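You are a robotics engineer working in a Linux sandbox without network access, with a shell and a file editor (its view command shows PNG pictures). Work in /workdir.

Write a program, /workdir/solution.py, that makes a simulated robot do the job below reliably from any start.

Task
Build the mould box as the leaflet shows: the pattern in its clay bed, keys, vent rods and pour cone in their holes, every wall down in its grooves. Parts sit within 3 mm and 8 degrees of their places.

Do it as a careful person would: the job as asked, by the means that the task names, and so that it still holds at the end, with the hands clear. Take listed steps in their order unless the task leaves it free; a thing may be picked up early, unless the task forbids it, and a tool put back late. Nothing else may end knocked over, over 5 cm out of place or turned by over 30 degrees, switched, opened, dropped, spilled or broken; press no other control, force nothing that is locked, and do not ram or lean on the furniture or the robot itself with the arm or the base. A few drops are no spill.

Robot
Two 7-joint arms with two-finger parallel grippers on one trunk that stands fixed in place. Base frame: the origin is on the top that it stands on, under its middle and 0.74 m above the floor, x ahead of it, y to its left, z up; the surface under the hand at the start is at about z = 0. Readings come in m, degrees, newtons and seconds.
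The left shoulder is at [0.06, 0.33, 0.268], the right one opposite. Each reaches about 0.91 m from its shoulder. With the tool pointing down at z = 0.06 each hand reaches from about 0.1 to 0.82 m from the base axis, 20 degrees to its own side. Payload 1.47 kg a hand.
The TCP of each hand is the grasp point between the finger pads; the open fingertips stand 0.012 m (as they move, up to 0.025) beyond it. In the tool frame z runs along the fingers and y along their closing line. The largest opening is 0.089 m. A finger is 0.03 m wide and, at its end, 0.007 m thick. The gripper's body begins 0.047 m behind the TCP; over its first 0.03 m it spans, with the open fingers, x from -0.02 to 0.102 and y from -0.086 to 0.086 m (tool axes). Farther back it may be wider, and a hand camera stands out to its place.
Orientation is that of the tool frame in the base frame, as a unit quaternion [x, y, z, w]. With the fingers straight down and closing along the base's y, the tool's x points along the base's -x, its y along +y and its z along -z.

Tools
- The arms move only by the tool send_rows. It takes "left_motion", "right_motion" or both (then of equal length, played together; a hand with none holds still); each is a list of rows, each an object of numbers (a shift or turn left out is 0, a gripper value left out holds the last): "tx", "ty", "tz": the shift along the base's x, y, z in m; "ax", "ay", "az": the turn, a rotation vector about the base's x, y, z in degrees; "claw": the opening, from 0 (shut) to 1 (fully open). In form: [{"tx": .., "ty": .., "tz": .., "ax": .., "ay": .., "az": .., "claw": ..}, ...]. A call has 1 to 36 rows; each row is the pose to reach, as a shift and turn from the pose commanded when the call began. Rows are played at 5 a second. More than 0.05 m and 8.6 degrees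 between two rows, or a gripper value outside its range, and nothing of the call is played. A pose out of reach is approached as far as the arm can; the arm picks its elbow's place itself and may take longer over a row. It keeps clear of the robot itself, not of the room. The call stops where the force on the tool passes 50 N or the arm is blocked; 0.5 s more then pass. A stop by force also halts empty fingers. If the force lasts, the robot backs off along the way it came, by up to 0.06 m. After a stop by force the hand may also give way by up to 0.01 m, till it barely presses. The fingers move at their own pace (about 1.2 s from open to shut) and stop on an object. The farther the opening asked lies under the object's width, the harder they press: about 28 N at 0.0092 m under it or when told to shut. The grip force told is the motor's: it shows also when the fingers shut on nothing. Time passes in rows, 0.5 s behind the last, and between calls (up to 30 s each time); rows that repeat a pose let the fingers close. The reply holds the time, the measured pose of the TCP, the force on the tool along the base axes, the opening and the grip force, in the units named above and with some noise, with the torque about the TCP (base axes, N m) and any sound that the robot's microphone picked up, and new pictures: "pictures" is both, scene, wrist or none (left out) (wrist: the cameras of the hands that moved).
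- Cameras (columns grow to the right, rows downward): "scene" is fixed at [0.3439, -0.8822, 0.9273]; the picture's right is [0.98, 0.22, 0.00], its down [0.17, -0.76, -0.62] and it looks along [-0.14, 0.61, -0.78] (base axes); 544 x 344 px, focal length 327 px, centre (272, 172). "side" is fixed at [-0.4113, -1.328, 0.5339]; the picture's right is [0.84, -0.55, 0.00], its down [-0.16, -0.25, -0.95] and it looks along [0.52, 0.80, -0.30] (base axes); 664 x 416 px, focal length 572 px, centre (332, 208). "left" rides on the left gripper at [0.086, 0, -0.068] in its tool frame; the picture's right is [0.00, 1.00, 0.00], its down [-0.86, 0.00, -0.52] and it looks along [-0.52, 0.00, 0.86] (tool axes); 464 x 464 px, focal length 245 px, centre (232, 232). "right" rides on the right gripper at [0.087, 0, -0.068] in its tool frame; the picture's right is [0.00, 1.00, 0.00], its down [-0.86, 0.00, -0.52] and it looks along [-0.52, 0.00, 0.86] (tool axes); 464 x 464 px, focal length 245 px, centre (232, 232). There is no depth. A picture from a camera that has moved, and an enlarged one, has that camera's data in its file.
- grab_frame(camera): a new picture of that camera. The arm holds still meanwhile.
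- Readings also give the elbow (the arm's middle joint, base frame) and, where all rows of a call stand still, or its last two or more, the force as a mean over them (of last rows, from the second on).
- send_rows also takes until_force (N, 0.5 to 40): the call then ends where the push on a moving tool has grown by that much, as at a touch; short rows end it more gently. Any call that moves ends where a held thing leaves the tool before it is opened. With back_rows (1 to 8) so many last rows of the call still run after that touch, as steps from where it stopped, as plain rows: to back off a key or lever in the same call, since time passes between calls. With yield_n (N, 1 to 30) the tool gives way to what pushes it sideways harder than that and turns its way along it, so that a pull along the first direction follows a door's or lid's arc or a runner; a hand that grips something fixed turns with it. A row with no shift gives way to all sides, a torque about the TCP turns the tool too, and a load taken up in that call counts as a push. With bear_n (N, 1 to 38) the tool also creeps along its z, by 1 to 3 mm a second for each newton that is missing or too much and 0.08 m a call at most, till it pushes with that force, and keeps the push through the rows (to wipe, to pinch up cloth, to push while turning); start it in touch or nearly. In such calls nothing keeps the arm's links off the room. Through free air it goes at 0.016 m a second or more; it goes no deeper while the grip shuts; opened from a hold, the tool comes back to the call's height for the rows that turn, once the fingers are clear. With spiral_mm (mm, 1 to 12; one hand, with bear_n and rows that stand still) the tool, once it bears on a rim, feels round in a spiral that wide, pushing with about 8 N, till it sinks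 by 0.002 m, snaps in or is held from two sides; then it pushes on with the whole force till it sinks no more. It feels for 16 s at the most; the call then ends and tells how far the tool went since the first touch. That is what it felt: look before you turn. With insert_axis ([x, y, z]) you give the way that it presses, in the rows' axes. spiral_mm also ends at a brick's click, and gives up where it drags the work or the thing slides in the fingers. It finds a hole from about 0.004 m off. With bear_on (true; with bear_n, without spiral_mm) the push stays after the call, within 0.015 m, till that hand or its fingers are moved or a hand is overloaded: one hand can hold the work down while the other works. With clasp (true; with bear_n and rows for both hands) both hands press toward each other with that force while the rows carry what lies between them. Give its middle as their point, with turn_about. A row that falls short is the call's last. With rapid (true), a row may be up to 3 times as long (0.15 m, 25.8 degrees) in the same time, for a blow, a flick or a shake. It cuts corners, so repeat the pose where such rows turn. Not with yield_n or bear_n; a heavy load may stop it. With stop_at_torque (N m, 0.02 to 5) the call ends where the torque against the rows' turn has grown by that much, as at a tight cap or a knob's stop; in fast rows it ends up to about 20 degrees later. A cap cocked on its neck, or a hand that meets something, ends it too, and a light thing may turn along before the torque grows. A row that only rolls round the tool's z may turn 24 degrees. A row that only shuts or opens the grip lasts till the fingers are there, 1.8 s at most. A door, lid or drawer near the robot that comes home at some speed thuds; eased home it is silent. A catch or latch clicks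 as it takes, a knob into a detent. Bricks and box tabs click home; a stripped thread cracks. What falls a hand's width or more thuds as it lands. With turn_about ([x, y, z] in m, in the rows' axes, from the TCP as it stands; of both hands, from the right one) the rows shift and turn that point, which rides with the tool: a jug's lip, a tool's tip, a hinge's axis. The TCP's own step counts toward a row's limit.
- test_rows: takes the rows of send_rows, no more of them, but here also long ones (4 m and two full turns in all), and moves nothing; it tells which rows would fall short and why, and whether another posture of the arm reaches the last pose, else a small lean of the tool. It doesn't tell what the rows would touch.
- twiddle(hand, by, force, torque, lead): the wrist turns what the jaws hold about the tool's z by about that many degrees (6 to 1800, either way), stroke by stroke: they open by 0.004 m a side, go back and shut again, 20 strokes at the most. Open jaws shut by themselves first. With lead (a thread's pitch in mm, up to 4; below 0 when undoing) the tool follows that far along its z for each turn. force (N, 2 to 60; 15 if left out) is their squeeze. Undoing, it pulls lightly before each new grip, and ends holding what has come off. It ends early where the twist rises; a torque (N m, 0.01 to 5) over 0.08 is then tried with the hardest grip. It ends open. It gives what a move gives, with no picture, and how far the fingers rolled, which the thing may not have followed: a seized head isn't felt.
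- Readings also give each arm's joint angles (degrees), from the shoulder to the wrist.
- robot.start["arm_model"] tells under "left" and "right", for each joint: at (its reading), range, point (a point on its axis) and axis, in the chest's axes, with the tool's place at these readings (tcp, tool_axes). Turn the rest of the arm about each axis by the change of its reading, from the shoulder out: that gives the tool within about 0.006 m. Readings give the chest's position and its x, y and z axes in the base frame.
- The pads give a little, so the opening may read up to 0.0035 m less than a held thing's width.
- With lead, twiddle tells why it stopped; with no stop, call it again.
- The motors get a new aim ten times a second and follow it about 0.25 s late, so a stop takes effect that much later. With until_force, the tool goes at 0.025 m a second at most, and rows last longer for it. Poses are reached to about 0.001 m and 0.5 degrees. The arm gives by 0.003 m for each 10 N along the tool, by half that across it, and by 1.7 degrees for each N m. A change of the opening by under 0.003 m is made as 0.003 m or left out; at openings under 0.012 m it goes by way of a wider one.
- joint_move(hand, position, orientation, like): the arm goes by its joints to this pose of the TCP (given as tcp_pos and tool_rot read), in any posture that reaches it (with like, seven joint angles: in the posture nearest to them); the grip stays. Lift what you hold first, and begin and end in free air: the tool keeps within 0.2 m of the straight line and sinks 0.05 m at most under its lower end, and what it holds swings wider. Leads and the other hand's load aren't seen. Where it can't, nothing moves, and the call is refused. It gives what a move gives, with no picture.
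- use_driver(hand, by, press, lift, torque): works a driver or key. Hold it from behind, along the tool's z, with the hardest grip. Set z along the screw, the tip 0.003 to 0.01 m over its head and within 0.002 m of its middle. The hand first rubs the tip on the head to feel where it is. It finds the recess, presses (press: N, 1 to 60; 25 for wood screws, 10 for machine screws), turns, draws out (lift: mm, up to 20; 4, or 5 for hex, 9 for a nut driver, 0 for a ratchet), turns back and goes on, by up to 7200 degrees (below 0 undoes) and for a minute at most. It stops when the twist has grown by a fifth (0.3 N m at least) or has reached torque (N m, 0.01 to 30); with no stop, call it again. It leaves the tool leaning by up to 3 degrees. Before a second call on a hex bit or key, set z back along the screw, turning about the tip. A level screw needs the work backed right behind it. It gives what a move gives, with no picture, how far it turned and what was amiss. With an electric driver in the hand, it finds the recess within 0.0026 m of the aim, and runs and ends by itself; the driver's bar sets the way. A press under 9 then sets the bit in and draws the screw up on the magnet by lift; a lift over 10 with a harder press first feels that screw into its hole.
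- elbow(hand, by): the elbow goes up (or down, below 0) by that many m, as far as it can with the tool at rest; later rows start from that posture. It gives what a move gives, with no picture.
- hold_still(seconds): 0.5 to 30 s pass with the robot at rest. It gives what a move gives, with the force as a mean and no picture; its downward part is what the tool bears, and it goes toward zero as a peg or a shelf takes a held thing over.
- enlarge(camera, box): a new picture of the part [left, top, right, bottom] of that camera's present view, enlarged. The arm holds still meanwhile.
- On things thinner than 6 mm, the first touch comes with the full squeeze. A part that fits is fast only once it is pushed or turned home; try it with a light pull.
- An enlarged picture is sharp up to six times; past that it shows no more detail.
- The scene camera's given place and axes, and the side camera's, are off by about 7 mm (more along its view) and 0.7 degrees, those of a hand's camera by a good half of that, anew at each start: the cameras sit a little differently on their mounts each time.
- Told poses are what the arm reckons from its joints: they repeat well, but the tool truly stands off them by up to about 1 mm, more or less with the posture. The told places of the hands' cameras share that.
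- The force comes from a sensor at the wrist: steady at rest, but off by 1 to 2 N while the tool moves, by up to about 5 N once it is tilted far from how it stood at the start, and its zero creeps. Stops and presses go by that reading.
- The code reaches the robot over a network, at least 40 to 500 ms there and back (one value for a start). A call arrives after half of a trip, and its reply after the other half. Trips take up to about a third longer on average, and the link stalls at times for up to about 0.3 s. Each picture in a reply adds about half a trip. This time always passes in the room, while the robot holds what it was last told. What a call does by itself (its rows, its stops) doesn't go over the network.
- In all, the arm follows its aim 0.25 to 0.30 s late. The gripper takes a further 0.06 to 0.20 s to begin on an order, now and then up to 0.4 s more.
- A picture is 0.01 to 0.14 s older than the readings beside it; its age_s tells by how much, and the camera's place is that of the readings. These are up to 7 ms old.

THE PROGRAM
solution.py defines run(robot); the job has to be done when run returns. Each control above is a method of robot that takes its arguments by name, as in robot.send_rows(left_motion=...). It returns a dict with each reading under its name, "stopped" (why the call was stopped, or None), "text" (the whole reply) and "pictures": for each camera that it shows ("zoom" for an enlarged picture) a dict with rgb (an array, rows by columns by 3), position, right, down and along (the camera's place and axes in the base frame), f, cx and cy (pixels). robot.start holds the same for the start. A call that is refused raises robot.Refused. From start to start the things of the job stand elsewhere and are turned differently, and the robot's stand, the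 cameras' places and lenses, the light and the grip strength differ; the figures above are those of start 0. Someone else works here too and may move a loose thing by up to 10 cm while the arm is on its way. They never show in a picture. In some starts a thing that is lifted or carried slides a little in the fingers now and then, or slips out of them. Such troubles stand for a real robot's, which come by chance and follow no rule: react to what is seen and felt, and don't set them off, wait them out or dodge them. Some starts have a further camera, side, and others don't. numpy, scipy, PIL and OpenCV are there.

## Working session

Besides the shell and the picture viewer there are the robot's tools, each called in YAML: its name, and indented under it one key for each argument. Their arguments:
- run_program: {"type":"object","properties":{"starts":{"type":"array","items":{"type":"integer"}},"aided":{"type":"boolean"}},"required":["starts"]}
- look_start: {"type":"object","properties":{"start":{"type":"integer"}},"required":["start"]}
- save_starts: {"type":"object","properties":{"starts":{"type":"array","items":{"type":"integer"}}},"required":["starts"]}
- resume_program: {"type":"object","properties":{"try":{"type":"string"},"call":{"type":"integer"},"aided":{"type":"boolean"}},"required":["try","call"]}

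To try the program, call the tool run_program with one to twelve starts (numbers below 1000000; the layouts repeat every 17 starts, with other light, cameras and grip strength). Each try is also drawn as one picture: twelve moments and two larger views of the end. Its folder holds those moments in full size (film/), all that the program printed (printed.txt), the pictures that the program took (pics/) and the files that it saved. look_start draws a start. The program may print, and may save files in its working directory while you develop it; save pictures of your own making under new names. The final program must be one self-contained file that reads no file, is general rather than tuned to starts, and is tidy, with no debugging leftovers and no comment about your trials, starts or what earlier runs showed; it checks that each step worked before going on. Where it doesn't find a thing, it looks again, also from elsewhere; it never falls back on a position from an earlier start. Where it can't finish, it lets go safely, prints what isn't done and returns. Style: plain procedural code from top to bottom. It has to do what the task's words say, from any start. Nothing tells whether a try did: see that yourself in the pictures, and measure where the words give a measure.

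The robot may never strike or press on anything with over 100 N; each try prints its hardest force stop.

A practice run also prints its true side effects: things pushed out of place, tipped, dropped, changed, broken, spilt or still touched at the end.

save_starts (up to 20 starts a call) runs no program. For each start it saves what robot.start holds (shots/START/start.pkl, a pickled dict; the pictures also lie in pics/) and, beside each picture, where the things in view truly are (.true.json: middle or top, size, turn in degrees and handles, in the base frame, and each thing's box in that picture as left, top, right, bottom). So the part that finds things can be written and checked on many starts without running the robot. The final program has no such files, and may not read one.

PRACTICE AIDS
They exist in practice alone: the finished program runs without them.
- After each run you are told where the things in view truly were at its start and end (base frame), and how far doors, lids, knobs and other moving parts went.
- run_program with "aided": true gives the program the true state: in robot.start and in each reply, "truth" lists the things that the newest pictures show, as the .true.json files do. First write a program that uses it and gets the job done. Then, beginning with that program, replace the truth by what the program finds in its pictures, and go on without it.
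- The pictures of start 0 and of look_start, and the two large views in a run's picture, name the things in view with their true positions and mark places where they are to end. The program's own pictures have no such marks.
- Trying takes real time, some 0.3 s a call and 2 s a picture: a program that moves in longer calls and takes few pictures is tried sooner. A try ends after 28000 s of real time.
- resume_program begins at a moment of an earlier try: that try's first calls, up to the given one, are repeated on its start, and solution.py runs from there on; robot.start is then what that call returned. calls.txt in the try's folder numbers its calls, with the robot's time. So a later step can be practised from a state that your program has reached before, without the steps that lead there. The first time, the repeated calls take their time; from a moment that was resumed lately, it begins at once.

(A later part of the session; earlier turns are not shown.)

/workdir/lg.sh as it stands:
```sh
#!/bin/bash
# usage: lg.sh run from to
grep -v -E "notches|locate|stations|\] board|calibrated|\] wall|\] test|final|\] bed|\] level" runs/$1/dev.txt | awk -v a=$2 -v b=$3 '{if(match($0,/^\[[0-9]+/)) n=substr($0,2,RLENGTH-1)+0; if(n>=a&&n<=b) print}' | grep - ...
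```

run_program:
  starts: [85,87,90,91,93,95,97,98,100,86]
  aided: true

```text
start 85: the program ran to its end; ended at 875 s after 554 calls; force stops 0; side effects: none; picture: runs/024_start85/film.png
truly, at the start (base frame, m): moulding board middle [0.277, -0.216, 0.026], turned -41.0 degrees; small bottle pattern middle [0.39, -0.444, 0.028], turned -174.0 degrees; mould key middle [0.452, -0.451, 0.015], turned -174.0 degrees; mould key middle [0.395, -0.601, 0.015], turned -19.0 degrees; mould key middle [0.02, -0.433, 0.015], turned -48.0 degrees; mould key middle [0.168, -0.527, 0.015], turned 87.0 degrees; vent rod middle [0.296, -0.41, 0.036], turned -90.0 degrees; vent rod middle [0.296, -0.455, 0.036], turned -90.0 degrees; pour cone middle [0.132, -0.439, 0.029], turned 47.0 degrees; corner post middle [0.37, 0.265, 0.044], turned 113.0 degrees; corner post middle [0.397, 0.171, 0.044], turned -152.0 degrees; corner post middle [0.461, 0.138, 0.044], turned 91.0 degrees; corner post middle [0.387, 0.077, 0.044], turned 9.0 degrees; short box wall middle [0.113, 0.085, 0.042], turned -113.0 degrees; short box wall middle [0.148, 0.07, 0.042], turned -113.0 degrees; long box wall middle [0.183, 0.055, 0.042], turned -113.0 degrees
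truly, at the end (base frame, m): moulding board middle [0.277, -0.216, 0.026], turned -41.0 degrees; small bottle pattern middle [0.276, -0.215, 0.051], turned 49.0 degrees; mould key middle [0.331, -0.214, 0.055], turned -169.0 degrees; mould key middle [0.273, -0.16, 0.055], turned 76.0 degrees; mould key middle [0.221, -0.221, 0.055], turned 106.0 degrees; mould key middle [0.284, -0.269, 0.055], turned -164.0 degrees; vent rod middle [0.232, -0.154, 0.068], turned -55.0 degrees; vent rod middle [0.209, -0.181, 0.068], turned 20.0 degrees; pour cone middle [0.334, -0.264, 0.069], turned 126.0 degrees; corner post middle [0.161, -0.198, 0.054], turned -40.0 degrees; corner post middle [0.241, -0.104, 0.054], turned -130.0 degrees; corner post middle [0.393, -0.234, 0.054], turned 140.0 degrees; corner post middle [0.313, -0.328, 0.054], turned 49.0 degrees; short box wall middle [0.353, -0.28, 0.06], turned -130.0 degrees; short box wall middle [0.202, -0.151, 0.06], turned -131.0 degrees; long box wall middle [0.236, -0.263, 0.06], turned 139.0 degrees
The mould box is built.
calls 554 t 875 cpu 60 {'study key': 1}

start 87: the program ran to its end; ended at 973 s after 674 calls; force stops 0; side effects: none; picture: runs/024_start87/film.png
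truly, at the start (base frame, m): moulding board middle [0.228, -0.142, 0.026], turned -3.0 degrees; small bottle pattern middle [0.341, -0.458, 0.028], turned -166.0 degrees; mould key middle [0.297, -0.586, 0.015], turned -93.0 degrees; mould key middle [0.257, -0.31, 0.015], turned 176.0 degrees; mould key middle [0.43, -0.187, 0.015], turned -180.0 degrees; mould key middle [0.346, -0.318, 0.015], turned 71.0 degrees; vent rod middle [0.212, -0.387, 0.036], turned -78.0 degrees; vent rod middle [0.222, -0.431, 0.036], turned -78.0 degrees; pour cone middle [0.038, -0.436, 0.029], turned -87.0 degrees; corner post middle [0.087, 0.056, 0.044], turned -134.0 degrees; corner post middle [0.397, -0.134, 0.044], turned -98.0 degrees; corner post middle [0.407, 0.017, 0.044], turned -50.0 degrees; corner post middle [0.42, 0.244, 0.044], turned 5.0 degrees; short box wall middle [0.203, 0.142, 0.042], turned -111.0 degrees; short box wall middle [0.239, 0.128, 0.042], turned -111.0 degrees; long box wall middle [0.274, 0.115, 0.042], turned -111.0 degrees
truly, at the end (base frame, m): moulding board middle [0.228, -0.142, 0.026], turned -3.0 degrees; small bottle pattern middle [0.227, -0.142, 0.051], turned -93.0 degrees; mould key middle [0.186, -0.18, 0.055], turned 39.0 degrees; mould key middle [0.266, -0.18, 0.055], turned -142.0 degrees; mould key middle [0.27, -0.108, 0.055], turned -33.0 degrees; mould key middle [0.191, -0.099, 0.055], turned 159.0 degrees; vent rod middle [0.153, -0.156, 0.068], turned -36.0 degrees; vent rod middle [0.156, -0.121, 0.068], turned -67.0 degrees; pour cone middle [0.302, -0.146, 0.069], turned 59.0 degrees; corner post middle [0.132, -0.074, 0.054], turned -93.0 degrees; corner post middle [0.332, -0.086, 0.054], turned 178.0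 degrees; corner post middle [0.324, -0.21, 0.054], turned 86.0 degrees; corner post middle [0.125, -0.198, 0.054], turned -2.0 degrees; short box wall middle [0.128, -0.135, 0.06], turned -93.0 degrees; short box wall middle [0.328, -0.147, 0.06], turned -93.0 degrees; long box wall middle [0.232, -0.079, 0.06], turned 176.0 degrees
cone: the cone is not to be seen; looking again
The mould box is built.
calls 674 t 973 cpu 75 {'spiral rod': 1, 'trouble': 1, 'down': 1}

start 90: the program ran to its end; ended at 1175 s after 716 calls; force stops 0; side effects: none; picture: runs/024_start90/film.png
truly, at the start (base frame, m): moulding board middle [0.334, 0.12, 0.026], turned 75.0 degrees; small bottle pattern middle [0.314, -0.17, 0.028], turned -156.0 degrees; mould key middle [0.488, -0.009, 0.015], turned -4.0 degrees; mould key middle [0.118, 0.032, 0.015], turned -136.0 degrees; mould key middle [0.385, -0.07, 0.015], turned -122.0 degrees; mould key middle [0.463, -0.071, 0.015], turned 50.0 degrees; vent rod middle [0.185, -0.159, 0.036], turned -126.0 degrees; pour cone middle [0.186, -0.314, 0.029], turned 88.0 degrees; corner post middle [0.589, 0.357, 0.044], turned -37.0 degrees; corner post middle [0.4, 0.395, 0.044], turned 21.0 degrees; corner post middle [0.471, 0.446, 0.044], turned 170.0 degrees; corner post middle [0.413, 0.328, 0.044], turned -95.0 degrees; short box wall middle [0.229, 0.381, 0.042], turned -73.0 degrees; short box wall middle [0.265, 0.392, 0.042], turned -73.0 degrees; long box wall middle [0.302, 0.403, 0.042], turned -73.0 degrees; long box wall middle [0.338, 0.414, 0.042], turned -73.0 degrees
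truly, at the end (base frame, m): moulding board middle [0.334, 0.12, 0.026], turned 75.0 degrees; small bottle pattern middle [0.333, 0.119, 0.051], turned -15.0 degrees; mould key middle [0.309, 0.167, 0.055], turned 41.0 degrees; mould key middle [0.285, 0.091, 0.055], turned -76.0 degrees; mould key middle [0.379, 0.149, 0.055], turned -92.0 degrees; mould key middle [0.362, 0.071, 0.055], turned 80.0 degrees; vent rod middle [0.332, 0.043, 0.068], turned -173.0 degrees; vent rod middle [0.297, 0.052, 0.068], turned -56.0 degrees; pour cone middle [0.353, 0.191, 0.069], turned 73.0 degrees; corner post middle [0.42, 0.201, 0.054], turned 165.0 degrees; corner post middle [0.368, 0.007, 0.054], turned 75.0 degrees; corner post middle [0.248, 0.039, 0.054], turned -15.0 degrees; corner post middle [0.299, 0.233, 0.054], turned -104.0 degrees; short box wall middle [0.361, 0.216, 0.06], turned 165.0 degrees; short box wall middle [0.309, 0.022, 0.06], turned -15.0 degrees; long box wall middle [0.394, 0.103, 0.06], turned -105.0 degrees
long wall: the long wall does not go in; looking again
The mould box is built.
calls 716 t 1175 cpu 88 {'down': 2, 'spiral post': 1, 'nudge': 2, 'again': 3, 'trouble': 1, 'study long wall': 1}

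start 91: the program ran to its end; ended at 1199 s after 978 calls; force stops 0; side effects: none; picture: runs/024_start91/film.png
truly, at the start (base frame, m): moulding board middle [0.333, -0.039, 0.026], turned -101.0 degrees; small bottle pattern middle [0.401, -0.304, 0.028], turned 160.0 degrees; mould key middle [0.55, -0.336, 0.015], turned 139.0 degrees; mould key middle [0.466, -0.471, 0.015], turned -49.0 degrees; mould key middle [0.319, -0.495, 0.015], turned -131.0 degrees; mould key middle [0.116, -0.416, 0.015], turned -68.0 degrees; vent rod middle [0.299, -0.244, 0.036], turned -99.0 degrees; vent rod middle [0.292, -0.289, 0.036], turned -99.0 degrees; pour cone middle [0.521, -0.08, 0.029], turned -157.0 degrees; corner post middle [0.413, 0.291, 0.044], turned -5.0 degrees; corner post middle [0.644, 0.277, 0.044], turned -49.0 degrees; corner post middle [0.418, 0.222, 0.044], turned -53.0 degrees; corner post middle [0.441, 0.168, 0.044], turned 62.0 degrees; short box wall middle [0.154, 0.22, 0.042], turned -72.0 degrees; short box wall middle [0.191, 0.231, 0.042], turned -72.0 degrees; long box wall middle [0.227, 0.243, 0.042], turned -72.0 degrees
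truly, at the end (base frame, m): moulding board middle [0.333, -0.039, 0.026], turned -101.0 degrees; small bottle pattern middle [0.333, -0.037, 0.051], turned 169.0 degrees; mould key middle [0.361, -0.084, 0.055], turned 140.0 degrees; mould key middle [0.38, -0.007, 0.055], turned -44.0 degrees; mould key middle [0.301, 0.008, 0.055], turned -111.0 degrees; mould key middle [0.291, -0.071, 0.055], turned 24.0 degrees; vent rod middle [0.365, 0.032, 0.068], turned 26.0 degrees; vent rod middle [0.329, 0.039, 0.068], turned -93.0 degrees; pour cone middle [0.319, -0.111, 0.069], turned -156.0 degrees; corner post middle [0.413, 0.048, 0.054], turned 169.0 degrees; corner post middle [0.677, 0.211, 0.016], turned -16.0 degrees; corner post middle [0.291, 0.071, 0.054], turned -101.0 degrees; corner post middle [0.376, -0.148, 0.054], turned 79.0 degrees; short box wall middle [0.154, 0.22, 0.042], turned -72.0 degrees; short box wall middle [0.191, 0.231, 0.042], turned -72.0 degrees; long box wall middle [0.227, 0.243, 0.042], turned -72.0 degrees
post: the left arm was stopped on its way; looking again
post: the post is not to be seen; looking again
post: the post is not to be seen; looking again
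post: the post is not to be seen; looking again
post: the post is not to be seen; looking again
post: the post is not to be seen; looking again
post: the post is not to be seen; looking again
ABORTED (dev)
calls 978 t 1199 cpu 109 {'study key': 1, 'trouble': 7}

start 93: the program ran to its end; ended at 1506 s after 897 calls; force stops 0; side effects: none; picture: runs/024_start93/film.png
truly, at the start (base frame, m): moulding board middle [0.343, 0.072, 0.026], turned -79.0 degrees; small bottle pattern middle [0.497, -0.205, 0.028], turned -179.0 degrees; mould key middle [0.237, -0.21, 0.015], turned 81.0 degrees; mould key middle [0.109, -0.189, 0.015], turned -104.0 degrees; mould key middle [0.215, -0.099, 0.015], turned 173.0 degrees; mould key middle [0.198, -0.192, 0.015], turned -127.0 degrees; vent rod middle [0.362, -0.154, 0.036], turned -92.0 degrees; vent rod middle [0.361, -0.199, 0.036], turned -92.0 degrees; pour cone middle [0.24, -0.413, 0.029], turned 57.0 degrees; corner post middle [0.389, 0.471, 0.044], turned 153.0 degrees; corner post middle [0.508, 0.083, 0.044], turned -98.0 degrees; corner post middle [0.659, 0.333, 0.044], turned 17.0 degrees; corner post middle [0.487, 0.264, 0.044], turned -89.0 degrees; short box wall middle [0.185, 0.312, 0.042], turned -67.0 degrees; short box wall middle [0.22, 0.327, 0.042], turned -67.0 degrees; long box wall middle [0.255, 0.342, 0.042], turned -67.0 degrees
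truly, at the end (base frame, m): moulding board middle [0.343, 0.072, 0.026], turned -79.0 degrees; small bottle pattern middle [0.343, 0.073, 0.051], turned 11.0 degrees; mould key middle [0.316, 0.026, 0.055], turned 77.0 degrees; mould key middle [0.297, 0.103, 0.055], turned -67.0 degrees; mould key middle [0.387, 0.04, 0.055], turned 125.0 degrees; mould key middle [0.375, 0.119, 0.055], turned -56.0 degrees; vent rod middle [0.347, 0.149, 0.068], turned -142.0 degrees; vent rod middle [0.311, 0.142, 0.068], turned -106.0 degrees; pour cone middle [0.357, 0.0, 0.069], turned 158.0 degrees; corner post middle [0.423, -0.015, 0.054], turned 101.0 degrees; corner post middle [0.264, 0.158, 0.054], turned -78.0 degrees; corner post middle [0.301, -0.039, 0.054], turned 11.0 degrees; corner post middle [0.385, 0.181, 0.054], turned -169.0 degrees; short box wall middle [0.363, -0.027, 0.06], turned 11.0 degrees; short box wall middle [0.325, 0.17, 0.06], turned 11.0 degrees; long box wall middle [0.404, 0.083, 0.06], turned -79.0 degrees
key: the left arm was stopped (left hand): the held thing left the tool; the commanded pose is now the measured one; looking again
post: the right arm was stopped (right hand): the held thing left the tool; the commanded pose is now the measured one; looking again
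The mould box is built.
calls 897 t 1506 cpu 107 {'study key': 4, 'trouble': 2, 'down': 2, 'spiral post': 1}

start 95: the program ran to its end; ended at 1101 s after 755 calls; force stops 0; side effects: none; picture: runs/024_start95/film.png
truly, at the start (base frame, m): moulding board middle [0.358, -0.219, 0.026], turned 92.0 degrees; small bottle pattern middle [0.489, -0.442, 0.028], turned -165.0 degrees; mould key middle [0.233, -0.347, 0.015], turned 28.0 degrees; mould key middle [0.426, -0.447, 0.015], turned 178.0 degrees; mould key middle [0.401, -0.511, 0.015], turned 95.0 degrees; mould key middle [0.491, -0.271, 0.015], turned -92.0 degrees; vent rod middle [0.341, -0.407, 0.036], turned -95.0 degrees; vent rod middle [0.337, -0.452, 0.036], turned -95.0 degrees; pour cone middle [0.197, -0.162, 0.029], turned 77.0 degrees; corner post middle [0.465, 0.198, 0.044], turned -97.0 degrees; corner post middle [0.293, -0.012, 0.044], turned 168.0 degrees; corner post middle [0.505, -0.194, 0.044], turned -172.0 degrees; corner post middle [0.564, 0.179, 0.044], turned -173.0 degrees; short box wall middle [0.39, 0.043, 0.042], turned -83.0 degrees; short box wall middle [0.427, 0.048, 0.042], turned -83.0 degrees; long box wall middle [0.465, 0.052, 0.042], turned -83.0 degrees
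truly, at the end (base frame, m): moulding board middle [0.358, -0.219, 0.026], turned 92.0 degrees; small bottle pattern middle [0.358, -0.22, 0.051], turned 2.0 degrees; mould key middle [0.321, -0.18, 0.055], turned 60.0 degrees; mould key middle [0.4, -0.258, 0.055], turned -165.0 degrees; mould key middle [0.32, -0.261, 0.055], turned 126.0 degrees; mould key middle [0.393, -0.178, 0.055], turned -120.0 degrees; vent rod middle [0.379, -0.294, 0.068], turned -48.0 degrees; vent rod middle [0.343, -0.294, 0.068], turned -98.0 degrees; pour cone middle [0.356, -0.145, 0.069], turned 64.0 degrees; corner post middle [0.292, -0.121, 0.054], turned -89.0 degrees; corner post middle [0.424, -0.317, 0.054], turned 92.0 degrees; corner post middle [0.417, -0.117, 0.054], turned -178.0 degrees; corner post middle [0.3, -0.321, 0.054], turned 2.0 degrees; short box wall middle [0.362, -0.32, 0.06], turned -178.0 degrees; short box wall middle [0.355, -0.119, 0.06], turned -179.0 degrees; long box wall middle [0.296, -0.221, 0.06], turned -88.0 degrees
post: the left arm fell short; looking again
short wall: the short wall is not to be seen; looking again
The mould box is built.
calls 755 t 1101 cpu 100 {'spiral post': 1, 'trouble': 2, 'down': 1}

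start 97: the program ran to its end; ended at 966 s after 673 calls; force stops 0; side effects: none; picture: runs/024_start97/film.png
truly, at the start (base frame, m): moulding board middle [0.191, -0.117, 0.026], turned -71.0 degrees; small bottle pattern middle [0.498, -0.422, 0.028], turned 168.0 degrees; mould key middle [0.221, -0.551, 0.015], turned -42.0 degrees; mould key middle [0.499, -0.234, 0.015], turned 15.0 degrees; mould key middle [0.289, -0.542, 0.015], turned 110.0 degrees; mould key middle [0.152, -0.493, 0.015], turned -133.0 degrees; vent rod middle [0.335, -0.358, 0.036], turned -92.0 degrees; vent rod middle [0.333, -0.403, 0.036], turned -92.0 degrees; pour cone middle [0.117, -0.403, 0.029], turned -157.0 degrees; corner post middle [0.412, -0.344, 0.044], turned -118.0 degrees; corner post middle [0.442, -0.107, 0.044], turned -4.0 degrees; corner post middle [0.42, -0.027, 0.044], turned 6.0 degrees; corner post middle [0.588, 0.189, 0.044], turned -161.0 degrees; short box wall middle [0.296, 0.139, 0.042], turned -95.0 degrees; short box wall middle [0.334, 0.135, 0.042], turned -95.0 degrees; long box wall middle [0.372, 0.132, 0.042], turned -95.0 degrees
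truly, at the end (base frame, m): moulding board middle [0.191, -0.117, 0.026], turned -71.0 degrees; small bottle pattern middle [0.191, -0.116, 0.051], turned -160.0 degrees; mould key middle [0.215, -0.066, 0.055], turned 30.0 degrees; mould key middle [0.239, -0.142, 0.055], turned 20.0 degrees; mould key middle [0.141, -0.092, 0.055], turned -141.0 degrees; mould key middle [0.171, -0.166, 0.055], turned -9.0 degrees; vent rod middle [0.184, -0.04, 0.068], turned -118.0 degrees; vent rod middle [0.149, -0.052, 0.068], turned -27.0 degrees; pour cone middle [0.215, -0.187, 0.069], turned -93.0 degrees; corner post middle [0.166, -0.232, 0.054], turned 19.0 degrees; corner post middle [0.217, -0.002, 0.054], turned -161.0 degrees; corner post middle [0.283, -0.191, 0.054], turned 110.0 degrees; corner post middle [0.1, -0.043, 0.054], turned -71.0 degrees; short box wall middle [0.159, -0.022, 0.06], turned -161.0 degrees; short box wall middle [0.225, -0.211, 0.06], turned -161.0 degrees; long box wall middle [0.25, -0.096, 0.06], turned -71.0 degrees
post: the right arm was stopped (right hand): the held thing left the tool; the commanded pose is now the measured one; looking again
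The mould box is built.
calls 673 t 966 cpu 75 {'trouble': 1}

start 98: the program ran to its end; ended at 839 s after 594 calls; force stops 0; side effects: none; picture: runs/024_start98/film.png
truly, at the start (base frame, m): moulding board middle [0.244, -0.148, 0.026], turned -89.0 degrees; small bottle pattern middle [0.382, -0.43, 0.028], turned -164.0 degrees; mould key middle [0.106, -0.194, 0.015], turned 120.0 degrees; mould key middle [0.371, -0.167, 0.015], turned -8.0 degrees; mould key middle [0.412, -0.281, 0.015], turned 64.0 degrees; mould key middle [0.138, -0.5, 0.015], turned -23.0 degrees; vent rod middle [0.255, -0.338, 0.036], turned -92.0 degrees; vent rod middle [0.254, -0.383, 0.036], turned -92.0 degrees; pour cone middle [0.038, -0.438, 0.029], turned 113.0 degrees; corner post middle [0.411, 0.018, 0.044], turned 170.0 degrees; corner post middle [0.018, 0.088, 0.044], turned 127.0 degrees; corner post middle [0.307, 0.244, 0.044], turned 53.0 degrees; corner post middle [0.523, 0.259, 0.044], turned -131.0 degrees; short box wall middle [0.209, 0.109, 0.042], turned -94.0 degrees; short box wall middle [0.247, 0.106, 0.042], turned -94.0 degrees; long box wall middle [0.285, 0.103, 0.042], turned -94.0 degrees
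truly, at the end (base frame, m): moulding board middle [0.244, -0.148, 0.026], turned -89.0 degrees; small bottle pattern middle [0.244, -0.147, 0.051], turned 1.0 degrees; mould key middle [0.209, -0.189, 0.055], turned 91.0 degrees; mould key middle [0.281, -0.187, 0.055], turned -37.0 degrees; mould key middle [0.283, -0.107, 0.055], turned 20.0 degrees; mould key middle [0.203, -0.109, 0.055], turned 39.0 degrees; vent rod middle [0.263, -0.07, 0.068], turned -44.0 degrees; vent rod middle [0.224, -0.073, 0.068], turned -46.0 degrees; pour cone middle [0.246, -0.222, 0.069], turned 155.0 degrees; corner post middle [0.308, -0.247, 0.054], turned 91.0 degrees; corner post middle [0.019, 0.095, 0.044], turned 118.0 degrees; corner post middle [0.307, 0.244, 0.044], turned 53.0 degrees; corner post middle [0.523, 0.259, 0.044], turned -131.0 degrees; short box wall middle [0.209, 0.109, 0.042], turned -94.0 degrees; short box wall middle [0.247, 0.106, 0.042], turned -94.0 degrees; long box wall middle [0.285, 0.103, 0.042], turned -94.0 degrees
cone: the right arm was stopped on its way; looking again
post: the right arm was stopped on its way; looking again
survey: the right arm fell short; looking again
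survey: the right arm fell short; looking again
survey: the right arm fell short; looking again
survey: the right arm fell short; looking again
survey: the right arm fell short; looking again
ABORTED (dev)
calls 594 t 839 cpu 69 {'spiral rod': 1, 'study cone': 2, 'trouble': 7, 'spiral cone': 1, 'doubt': 1, 'study post': 1}

start 100: the program ran to its end; ended at 845 s after 501 calls; force stops 0; side effects: none; picture: runs/024_start100/film.png
truly, at the start (base frame, m): moulding board middle [0.326, -0.036, 0.026], turned 99.0 degrees; small bottle pattern middle [0.447, -0.283, 0.028], turned -173.0 degrees; mould key middle [0.136, -0.261, 0.015], turned 11.0 degrees; mould key middle [0.481, -0.039, 0.015], turned 2.0 degrees; mould key middle [0.518, -0.088, 0.015], turned -80.0 degrees; mould key middle [0.513, -0.33, 0.015], turned 48.0 degrees; vent rod middle [0.372, -0.275, 0.036], turned -96.0 degrees; vent rod middle [0.367, -0.32, 0.036], turned -96.0 degrees; pour cone middle [0.195, -0.23, 0.029], turned -60.0 degrees; corner post middle [0.468, 0.03, 0.044], turned -33.0 degrees; corner post middle [0.484, 0.245, 0.044], turned -115.0 degrees; corner post middle [0.272, 0.166, 0.044], turned -165.0 degrees; corner post middle [0.426, 0.138, 0.044], turned 1.0 degrees; short box wall middle [0.273, 0.271, 0.042], turned -95.0 degrees; short box wall middle [0.311, 0.268, 0.042], turned -95.0 degrees; long box wall middle [0.349, 0.265, 0.042], turned -95.0 degrees
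truly, at the end (base frame, m): moulding board middle [0.326, -0.036, 0.026], turned 99.0 degrees; small bottle pattern middle [0.326, -0.038, 0.051], turned 10.0 degrees; mould key middle [0.293, -0.082, 0.055], turned -25.0 degrees; mould key middle [0.355, 0.008, 0.055], turned -48.0 degrees; mould key middle [0.284, -0.002, 0.055], turned -116.0 degrees; mould key middle [0.372, -0.069, 0.055], turned 57.0 degrees; vent rod middle [0.355, -0.108, 0.068], turned -69.0 degrees; vent rod middle [0.32, -0.113, 0.068], turned -118.0 degrees; pour cone middle [0.314, 0.037, 0.069], turned -35.0 degrees; corner post middle [0.28, -0.144, 0.054], turned 10.0 degrees; corner post middle [0.249, 0.053, 0.054], turned -81.0 degrees; corner post middle [0.372, 0.073, 0.054], turned -171.0 degrees; corner post middle [0.403, -0.126, 0.054], turned 99.0 degrees; short box wall middle [0.311, 0.063, 0.06], turned 9.0 degrees; short box wall middle [0.341, -0.135, 0.06], turned 9.0 degrees; long box wall middle [0.388, -0.026, 0.06], turned -81.0 degrees
The mould box is built.
calls 501 t 845 cpu 56 {'spiral post': 2}

start 86: the program ran to its end; ended at 1341 s after 881 calls; force stops 0; side effects: none; picture: runs/024_start86/film.png
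truly, at the start (base frame, m): moulding board middle [0.357, -0.042, 0.026], turned -88.0 degrees; small bottle pattern middle [0.395, -0.326, 0.028], turned 165.0 degrees; mould key middle [0.313, -0.393, 0.007], turned -111.0 degrees; mould key middle [0.427, -0.472, 0.015], turned -70.0 degrees; mould key middle [0.379, -0.204, 0.015], turned -146.0 degrees; mould key middle [0.149, -0.136, 0.015], turned 155.0 degrees; vent rod middle [0.292, -0.295, 0.036], turned -103.0 degrees; vent rod middle [0.281, -0.339, 0.036], turned -103.0 degrees; pour cone middle [0.346, -0.443, 0.029], turned -175.0 degrees; corner post middle [0.514, 0.248, 0.044], turned 0.0 degrees; corner post middle [0.225, 0.008, 0.044], turned 93.0 degrees; corner post middle [0.354, 0.397, 0.044], turned -159.0 degrees; corner post middle [0.57, 0.332, 0.044], turned 93.0 degrees; short box wall middle [0.186, 0.232, 0.042], turned -68.0 degrees; short box wall middle [0.222, 0.246, 0.042], turned -68.0 degrees; long box wall middle [0.257, 0.261, 0.042], turned -68.0 degrees
truly, at the end (base frame, m): moulding board middle [0.357, -0.043, 0.026], turned -88.0 degrees; small bottle pattern middle [0.356, -0.041, 0.051], turned -178.0 degrees; mould key middle [0.396, -0.002, 0.055], turned -129.0 degrees; mould key middle [0.316, -0.004, 0.055], turned -46.0 degrees; mould key middle [0.393, -0.082, 0.055], turned 171.0 degrees; mould key middle [0.322, -0.083, 0.055], turned 97.0 degrees; vent rod middle [0.372, 0.033, 0.068], turned -147.0 degrees; vent rod middle [0.336, 0.031, 0.068], turned -72.0 degrees; pour cone middle [0.359, -0.116, 0.069], turned -58.0 degrees; corner post middle [0.292, 0.056, 0.054], turned -87.0 degrees; corner post middle [0.297, -0.145, 0.054], turned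 2.0 degrees; corner post middle [0.421, -0.141, 0.054], turned 92.0 degrees; corner post middle [0.416, 0.06, 0.054], turned -178.0 degrees; short box wall middle [0.36, -0.142, 0.06], turned 2.0 degrees; short box wall middle [0.354, 0.058, 0.06], turned 2.0 degrees; long box wall middle [0.419, -0.041, 0.06], turned -89.0 degrees
key: the right arm was stopped (right hand): the held thing left the tool; the commanded pose is now the measured one; looking again
The mould box is built.
calls 881 t 1341 cpu 101 {'study key': 7, 'down': 4, 'trouble': 1, 'study cone': 1, 'spiral post': 1}
```

```bash
cd /workdir; grep -n "trouble" runs/024_start91/dev.txt | head -2; ./lg.sh 024_start91 300 420 | tail -22; echo; grep -n "trouble" runs/024_start98/dev.txt | head -3;  ./lg.sh 024_start98 240 600 | grep -v -E "inspect|reached|gripped"| tail -50
```

```text
143:[397 t553] trouble {'text': 'post: the left arm was stopped on its way'}
155:[493 t647] trouble {'text': 'post: the post is not to be seen'}
[343 t478] reached {'thin': False,'met': False,'height': -0.0002}
[344 t479] gripped 0.026 25.5 [0.3,0.1,-0.3] [-0.2,-0.2,0]
[350 t489] held [-1,-0.2,-0.8] [-0.1,0.3,-0] q 0.73 true-est [0.3,0.1,0.7] tilt 0
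[352 t493] put post short -1.0 [-0.1,-0.1,-1] [-0.1,-0.1,-0.1] [-0.5,0.4,0.8] 
[355 t495] inspect post [-0.2,-0.1,-1.2] [0,0.1,0] q 0.98 true-est [0.2,-0.2,0.8] tilt 0
[357 t495] plan post left cost 0.4 [0.36,-6.35,0.08,-89.32,0] -> [0.45,-38.67,0.09,27.7,-0]  w 26+12
[361 t503] check [0.3,0.6,0] [0,0,0.3] q 0.90 true-est [-0.2,-0.3,0] tilt 0
[364 t503] plan post left cost 1.2 [0.36,-6.25,0.08,-89.14,0] -> [0.45,-38.67,0.09,117.7,-0]  w 26+12
[366 t505] check [0,-0.2,0] [0,0,0] q 0.91 true-est [-0.2,-0.1,0] tilt 0
[369 t510] reached {'thin': False,'met': False,'height': -0.0001}
[370 t511] gripped 0.026 25.0 [-0.1,0.3,-0.2] [-0,-0,0.1]
[376 t522] held [0.1,0,0.8] [0.1,-0.1,0] q 0.70 true-est [0.1,-0.3,-0.2] tilt 0
[378 t526] put post short 0.5 [-0.1,0.1,0.5] [0.1,0.2,-0.1] [-0.5,0.3,0.9] 
[381 t529] inspect post [0.1,0.1,-0.5] [-0,-0.1,-0] q 0.87 true-est [0.2,0.5,0.1] tilt 0
[383 t529] plan post left cost 8.2 [0.58,-4.69,0.09,-44.3,35] -> [0.49,-66.51,0.1,-34.49,35]  w 26+12
[387 t542] check [0.1,0.1,0] [0,0,-0.4] q 0.70 true-est [-0.2,0.4,-0] tilt 0
[389 t542] plan post left cost 7.7 [0.58,-5.03,0.08,-44.35,35] -> [0.49,-67.3,0.09,56.3,35]  w 26+12
[391 t544] check [-0.5,-0.2,0] [0,0,-0.1] q 0.70 true-est [0.3,0.5,-0] tilt 0
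[394 t548] reached {'thin': False,'met': False,'height': -0.0001}
[395 t550] gripped 0.026 25.1 [-0,0.2,0] [-0.1,-0,-0.1]
   !! 397 stopped in row 5 (left hand): the held thing left the tool ['heard: thud'] [0.5577,0.2852,0.2195]
[397 t553] trouble {'post: the left arm was stopped on its way'}

96:[295 t423] trouble {'text': 'cone: the right arm was stopped on its way'}
185:[569 t802] trouble {'text': 'post: the right arm was stopped on its way'}
187:[582 t829] trouble {'text': 'survey: the right arm fell short'}
[241 t348] plan rod right cost 4.6 [0.2,-15.02,0.07,0.02,0] -> [0.3,57.44,0.1,-26.03,-0]  w 6+12
[246 t357] check [-0.7,-0.3,0] [0,0,0] q 0.82 true-est [0.9,-0.8,-0] tilt 0
[257 t373] held [0,0.1,0.2] [0.1,-0.1,0] q 0.66 true-est [0.9,0.1,-0.2] tilt 0
[259 t378] put rod short 0.1 [0.1,0.6,0.1] [-0.1,0.1,-0.1] [-0.5,-0.3,0.3] 
[282 t399] study cone ['cone [0.038,-0.438,0.029] axis [0,0,1] true-est [0.2,-0.5,0] tilt 0']
[285 t399] plan cone right cost 4.9 [0.11,-101.76,0.06,-3.24,-35] -> [0.22,29.47,0.1,-73.01,-35]  w 28+12
[289 t414] check [0.4,0.7,0] [0,0,0] q 0.99 true-est [-0.1,-1.2,0] tilt 0
   !! 295 stopped in row 6 (right hand): the held thing left the tool ['heard: thud'] [0.0197,-0.5263,0.2198]
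[295 t423] trouble {'cone: the right arm was stopped on its way'}
[393 t527] survey 9 filled 7
   odd cone [0.052,-0.43,0.037] axis [-0.48,-0.34,-0.81] true-est [-9,10.3,-26.1] tilt 79
[414 t564] study cone ['cone [0.044,-0.419,0.011] axis [-0.21,-0.96,0.17] true-est [-0.8,-0.7,0.2] tilt 79']
[417 t564] plan cone right cost 9.7 [0.12,-100.78,0.03,-1.74,-35.2] -> [0.22,34.81,0.1,-93.28,45]  w 28+12
[421 t579] check [-0.5,0.4,-0] [-0,0,0.1] q 0.87 true-est [-0.3,-1.1,0.2] tilt 79
[433 t597] held [-1.3,-0.2,2.9] [0,-0.2,-0] q 0.98 true-est [1.4,-2.2,-2.9] tilt 5
[435 t600] put cone short 14.0 [-0.3,0.5,14] [0,-0.1,0.1] [-0.4,-1.1,0] 
   !! 436 stopped in row 10 (right hand): it sank and bears again,or is held from two sides [] [0.2364,-0.2044,0.0974]
[436 t607] spiral cone short 2.7 [-1.5,3.6,2.7] [-0.4,-0,-1.6] [-0.6,-0.6,0.1] t: 606.9
[452 t622] doubt {'filled': True}
[454 t622] plan post right cost 0.2 [0.49,44.78,0.08,-54.21,-0] -> [0.26,18.6,0.09,-17.11,0]  w 26+12
[458 t629] check [-0.8,-0,0] [0,0,0.2] q 0.90 true-est [0.9,-0.3,0] tilt 0
[460 t629] plan post right cost 0.2 [0.49,44.85,0.08,35.92,0] -> [0.26,18.6,0.09,-17.11,0]  w 26+12
[464 t637] check [1.1,-0.8,0] [0,0,-0.3] q 0.92 true-est [-0.2,0.5,0] tilt 0
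[474 t652] held [-0.3,-0.2,1.2] [-0.1,-0.2,-0] q 0.84 true-est [1.3,-0.1,-0.4] tilt 0
[476 t656] put post short 0.5 [0.7,0.2,0.5] [-0.2,0.2,0] [-1,-0.4,-0.3] 
[494 t666] plan post left cost 24.4 [0.23,-96.51,0.08,-47.82,55] -> [0.42,-21.35,0.08,-38.65,55] RELAY w 26+12
[500 t686] check [0.3,1,0] [0,0,1.6] q 0.59 true-est [0.5,-1,0] tilt 0
[524 t715] study post ['post [0.015,0.087,0.044] axis [0,0,1] true-est [2.9,0.8,0] tilt 0']
[533 t725] plan post left cost 27.3 [0.23,-104.01,0.08,48.47,55] -> [0.57,-77.64,0.09,-10.89,55]  w 26+12
[538 t736] check [2.6,1.3,0] [0,0,2.4] q 0.84 true-est [0.3,-0.4,0] tilt 0
[555 t746] plan post right cost 14.5 [0.43,92.8,0.03,-62.8,-25] -> [0.48,46.71,0.03,13.29,-25] RELAY w 27+12
[561 t772] check [-2.1,-1.4,0] [0,0,-2.1] q 0.85 true-est [2.4,1,0] tilt 0
[569 t802] trouble {'post: the right arm was stopped on its way'}
[575 t820] held [-0,-0.4,-0.1] [-0,-0,0] q 0.20 true-est [1.1,2,-48.2] tilt 0
[582 t829] trouble {'survey: the right arm fell short'}
[585 t831] trouble {'survey: the right arm fell short'}
[588 t834] trouble {'survey: the right arm fell short'}
[591 t836] trouble {'survey: the right arm fell short'}
[594 t839] trouble {'survey: the right arm fell short'}
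```

```bash
cd /workdir && awk 'NR>=140' runs/024_start98/dev.txt | grep -v -E "notches|locate|inspect" | cut -c1-220 | head -48; sed -n '555,575p' runs/024_start98/calls.txt | cut -c1-200
```

```text
[454 t622] plan post right cost 0.2 [0.49, 44.78, 0.08, -54.21, -0.0] -> [0.26, 18.6, 0.09, -17.11, 0.0]  w 26+12 cpu 55
[458 t629] check [-0.8, -0.0, 0.0] [0.0, 0.0, 0.2] q 0.90 true-est [0.9, -0.3, 0.0] tilt 0
[460 t629] plan post right cost 0.2 [0.49, 44.85, 0.08, 35.92, 0.0] -> [0.26, 18.6, 0.09, -17.11, 0.0]  w 26+12 cpu 55
[464 t637] check [1.1, -0.8, 0.0] [0.0, 0.0, -0.3] q 0.92 true-est [-0.2, 0.5, 0.0] tilt 0
[467 t642] reached {'thin': False, 'met': False, 'height': -0.0006}
[468 t644] gripped 0.026 24.9 [0.0, 0.2, -0.4] [-0.1, 0.1, -0.1]
[474 t652] held [-0.3, -0.2, 1.2] [-0.1, -0.2, -0.0] q 0.84 true-est [1.3, -0.1, -0.4] tilt 0
[474 t652] board [-1.7, -0.2, 0.0] [0.0, 0.0, -0.0] q 0.98
[476 t656] put post short 0.5 [0.7, 0.2, 0.5] [-0.2, 0.2, 0.0] [-1.0, -0.4, -0.3] 
[480 t659] test {'hand': 'right', 'end': [0.4271, 96.3771, 0.0784, 29.2887, -35.0], 'rows': 25, 'why': '(row 16: the arm would meet the other arm; short by 0.022 m and 5.0 de'}
[481 t659] test {'hand': 'right', 'end': [0.4216, 95.518, 0.071, -59.8522, -35.0], 'rows': 30, 'why': '(row 19: the arm would meet the other arm; short by 0.005 m and 0.0 de'}
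[482 t659] test {'hand': 'right', 'end': [0.4242, 94.9151, 0.0784, 120.7507, 35.0], 'rows': 36, 'why': "(row 25: the arm would meet the robot's body; short by 0.001 m and 30."}
[487 t666] test {'hand': 'left', 'end': [0.232, -103.635, 0.0663, 49.3008, 55.0], 'rows': 30, 'why': "(row 24: the arm would meet the robot's body; short by 0.02 m and 0.0 "}
[488 t666] test {'hand': 'right', 'end': [0.438, 97.1716, 0.0663, 28.4942, -55.0], 'rows': 36, 'why': '(row 24: the arm would meet the other arm; short by 0.008 m and 1.0 de'}
[489 t666] test {'hand': 'right', 'end': [0.4307, 93.4957, 0.0663, -57.8299, -55.0], 'rows': 36, 'why': '(row 28: the arm would meet the other arm; short by 0.051 m and 0.0 de'}
[490 t666] test {'hand': 'right', 'end': [0.4307, 93.4957, 0.0663, 122.1701, 55.0], 'rows': 36, 'why': "(row 24: the arm would meet the robot's body; short by 0.003 m and 21."}
[494 t666] plan post left cost 24.4 [0.23, -96.51, 0.08, -47.82, 55.0] -> [0.42, -21.35, 0.08, -38.65, 55.0] RELAY w 26+12 cpu 59
[500 t686] check [0.3, 1.0, 0.0] [0.0, 0.0, 1.6] q 0.59 true-est [0.5, -1.0, 0.0] tilt 0
[524 t715] study post ['post [0.015, 0.087, 0.044] axis [0.0, 0.0, 1.0] true-est [2.9, 0.8, 0.0] tilt 0']
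[525 t715] test {'hand': 'right', 'end': [0.4266, 96.6457, 0.0784, 27.8151, -35.0], 'rows': 36, 'why': '(row 22: the arm would meet the other arm; short by 0.012 m and 7.0 de'}
[526 t715] test {'hand': 'right', 'end': [0.4209, 95.805, 0.071, -61.3442, -35.0], 'rows': 28, 'why': '(row 17: the arm would meet the other arm; short by 0.004 m and 1.0 de'}
[527 t715] test {'hand': 'right', 'end': [0.4265, 94.4527, 0.0724, 120.0081, 35.0], 'rows': 36, 'why': "(row 20: the arm would meet the robot's body; short by 0.004 m and 84."}
[533 t725] plan post left cost 27.3 [0.23, -104.01, 0.08, 48.47, 55.0] -> [0.57, -77.64, 0.09, -10.89, 55.0]  w 26+12 cpu 61
[538 t736] check [2.6, 1.3, 0.0] [0.0, 0.0, 2.4] q 0.84 true-est [0.3, -0.4, 0.0] tilt 0
[544 t746] test {'hand': 'right', 'end': [0.423, 95.9696, 0.071, 30.8747, -35.0], 'rows': 35, 'why': '(row 25: the arm would meet the other arm; short by 0.039 m and 4.0 de'}
[545 t746] test {'hand': 'right', 'end': [0.423, 95.9696, 0.071, -149.1253, 35.0], 'rows': 36, 'why': '(row 23: the arm would meet the other arm; short by 0.011 m and 1.0 de'}
[546 t746] test {'hand': 'right', 'end': [0.4314, 93.4575, 0.0663, -56.6132, -55.0], 'rows': 36, 'why': '(row 28: the arm would meet the other arm; short by 0.055 m and 0.0 de'}
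[547 t746] test {'hand': 'right', 'end': [0.4314, 93.4575, 0.0663, 123.3868, 55.0], 'rows': 36, 'why': "(row 24: the arm would meet the robot's body; short by 0.002 m and 20."}
[548 t746] test {'hand': 'right', 'end': [0.422, 95.4504, 0.071, -58.6061, -35.0], 'rows': 36, 'why': '(row 26: the arm would meet the other arm; short by 0.011 m and 0.0 de'}
[549 t746] test {'hand': 'right', 'end': [0.4381, 97.1492, 0.0663, 29.6951, -55.0], 'rows': 36, 'why': '(row 24: the arm would meet the other arm; short by 0.009 m and 1.0 de'}
[550 t746] test {'hand': 'left', 'end': [0.2318, -103.6081, 0.0663, 50.4524, 55.0], 'rows': 30, 'why': "(row 24: the arm would meet the robot's body; short by 0.022 m and 0.0"}
[551 t746] test {'hand': 'left', 'end': [0.2318, -103.6081, 0.0663, -129.5476, -55.0], 'rows': 36, 'why': '(row 23: joint 2, 7 at its end (1 is at the shoulder); short by 0.002 '}
[555 t746] plan post right cost 14.5 [0.43, 92.8, 0.03, -62.8, -25.0] -> [0.48, 46.71, 0.03, 13.29, -25.0] RELAY w 27+12 cpu 68
[561 t772] check [-2.1, -1.4, 0.0] [0.0, 0.0, -2.1] q 0.85 true-est [2.4, 1.0, 0.0] tilt 0
[564 t780] reached {'met': False, 'height': -0.0002}
[565 t782] gripped 0.0272 25.0 [-0.3, 0.0, 0.9] [-0.1, -0.2, 0.1]
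[569 t802] trouble {'text': 'post: the right arm was stopped on its way'}
[575 t820] held [-0.0, -0.4, -0.1] [-0.0, -0.0, 0.0] q 0.20 true-est [1.1, 2.0, -48.2] tilt 0
[582 t829] trouble {'text': 'survey: the right arm fell short'}
[585 t831] trouble {'text': 'survey: the right arm fell short'}
[588 t834] trouble {'text': 'survey: the right arm fell short'}
[591 t836] trouble {'text': 'survey: the right arm fell short'}
[594 t839] trouble {'text': 'survey: the right arm fell short'}
555 753.2 s test_rows
556 754.6 s send_rows
557 757.2 s joint_move
558 760.1 s joint_move
559 762.2 s joint_move
560 772.0 s send_rows
561 772.1 s grab_frame
562 772.4 s test_rows
563 773.2 s send_rows
564 780.2 s send_rows
565 782.0 s send_rows
566 783.5 s send_rows
567 786.1 s send_rows
568 788.2 s joint_move
569 802.3 s send_rows
570 803.1 s test_rows
571 805.6 s send_rows
572 807.8 s joint_move
573 820.2 s send_rows
574 820.3 s grab_frame
575 820.5 s enlarge
```

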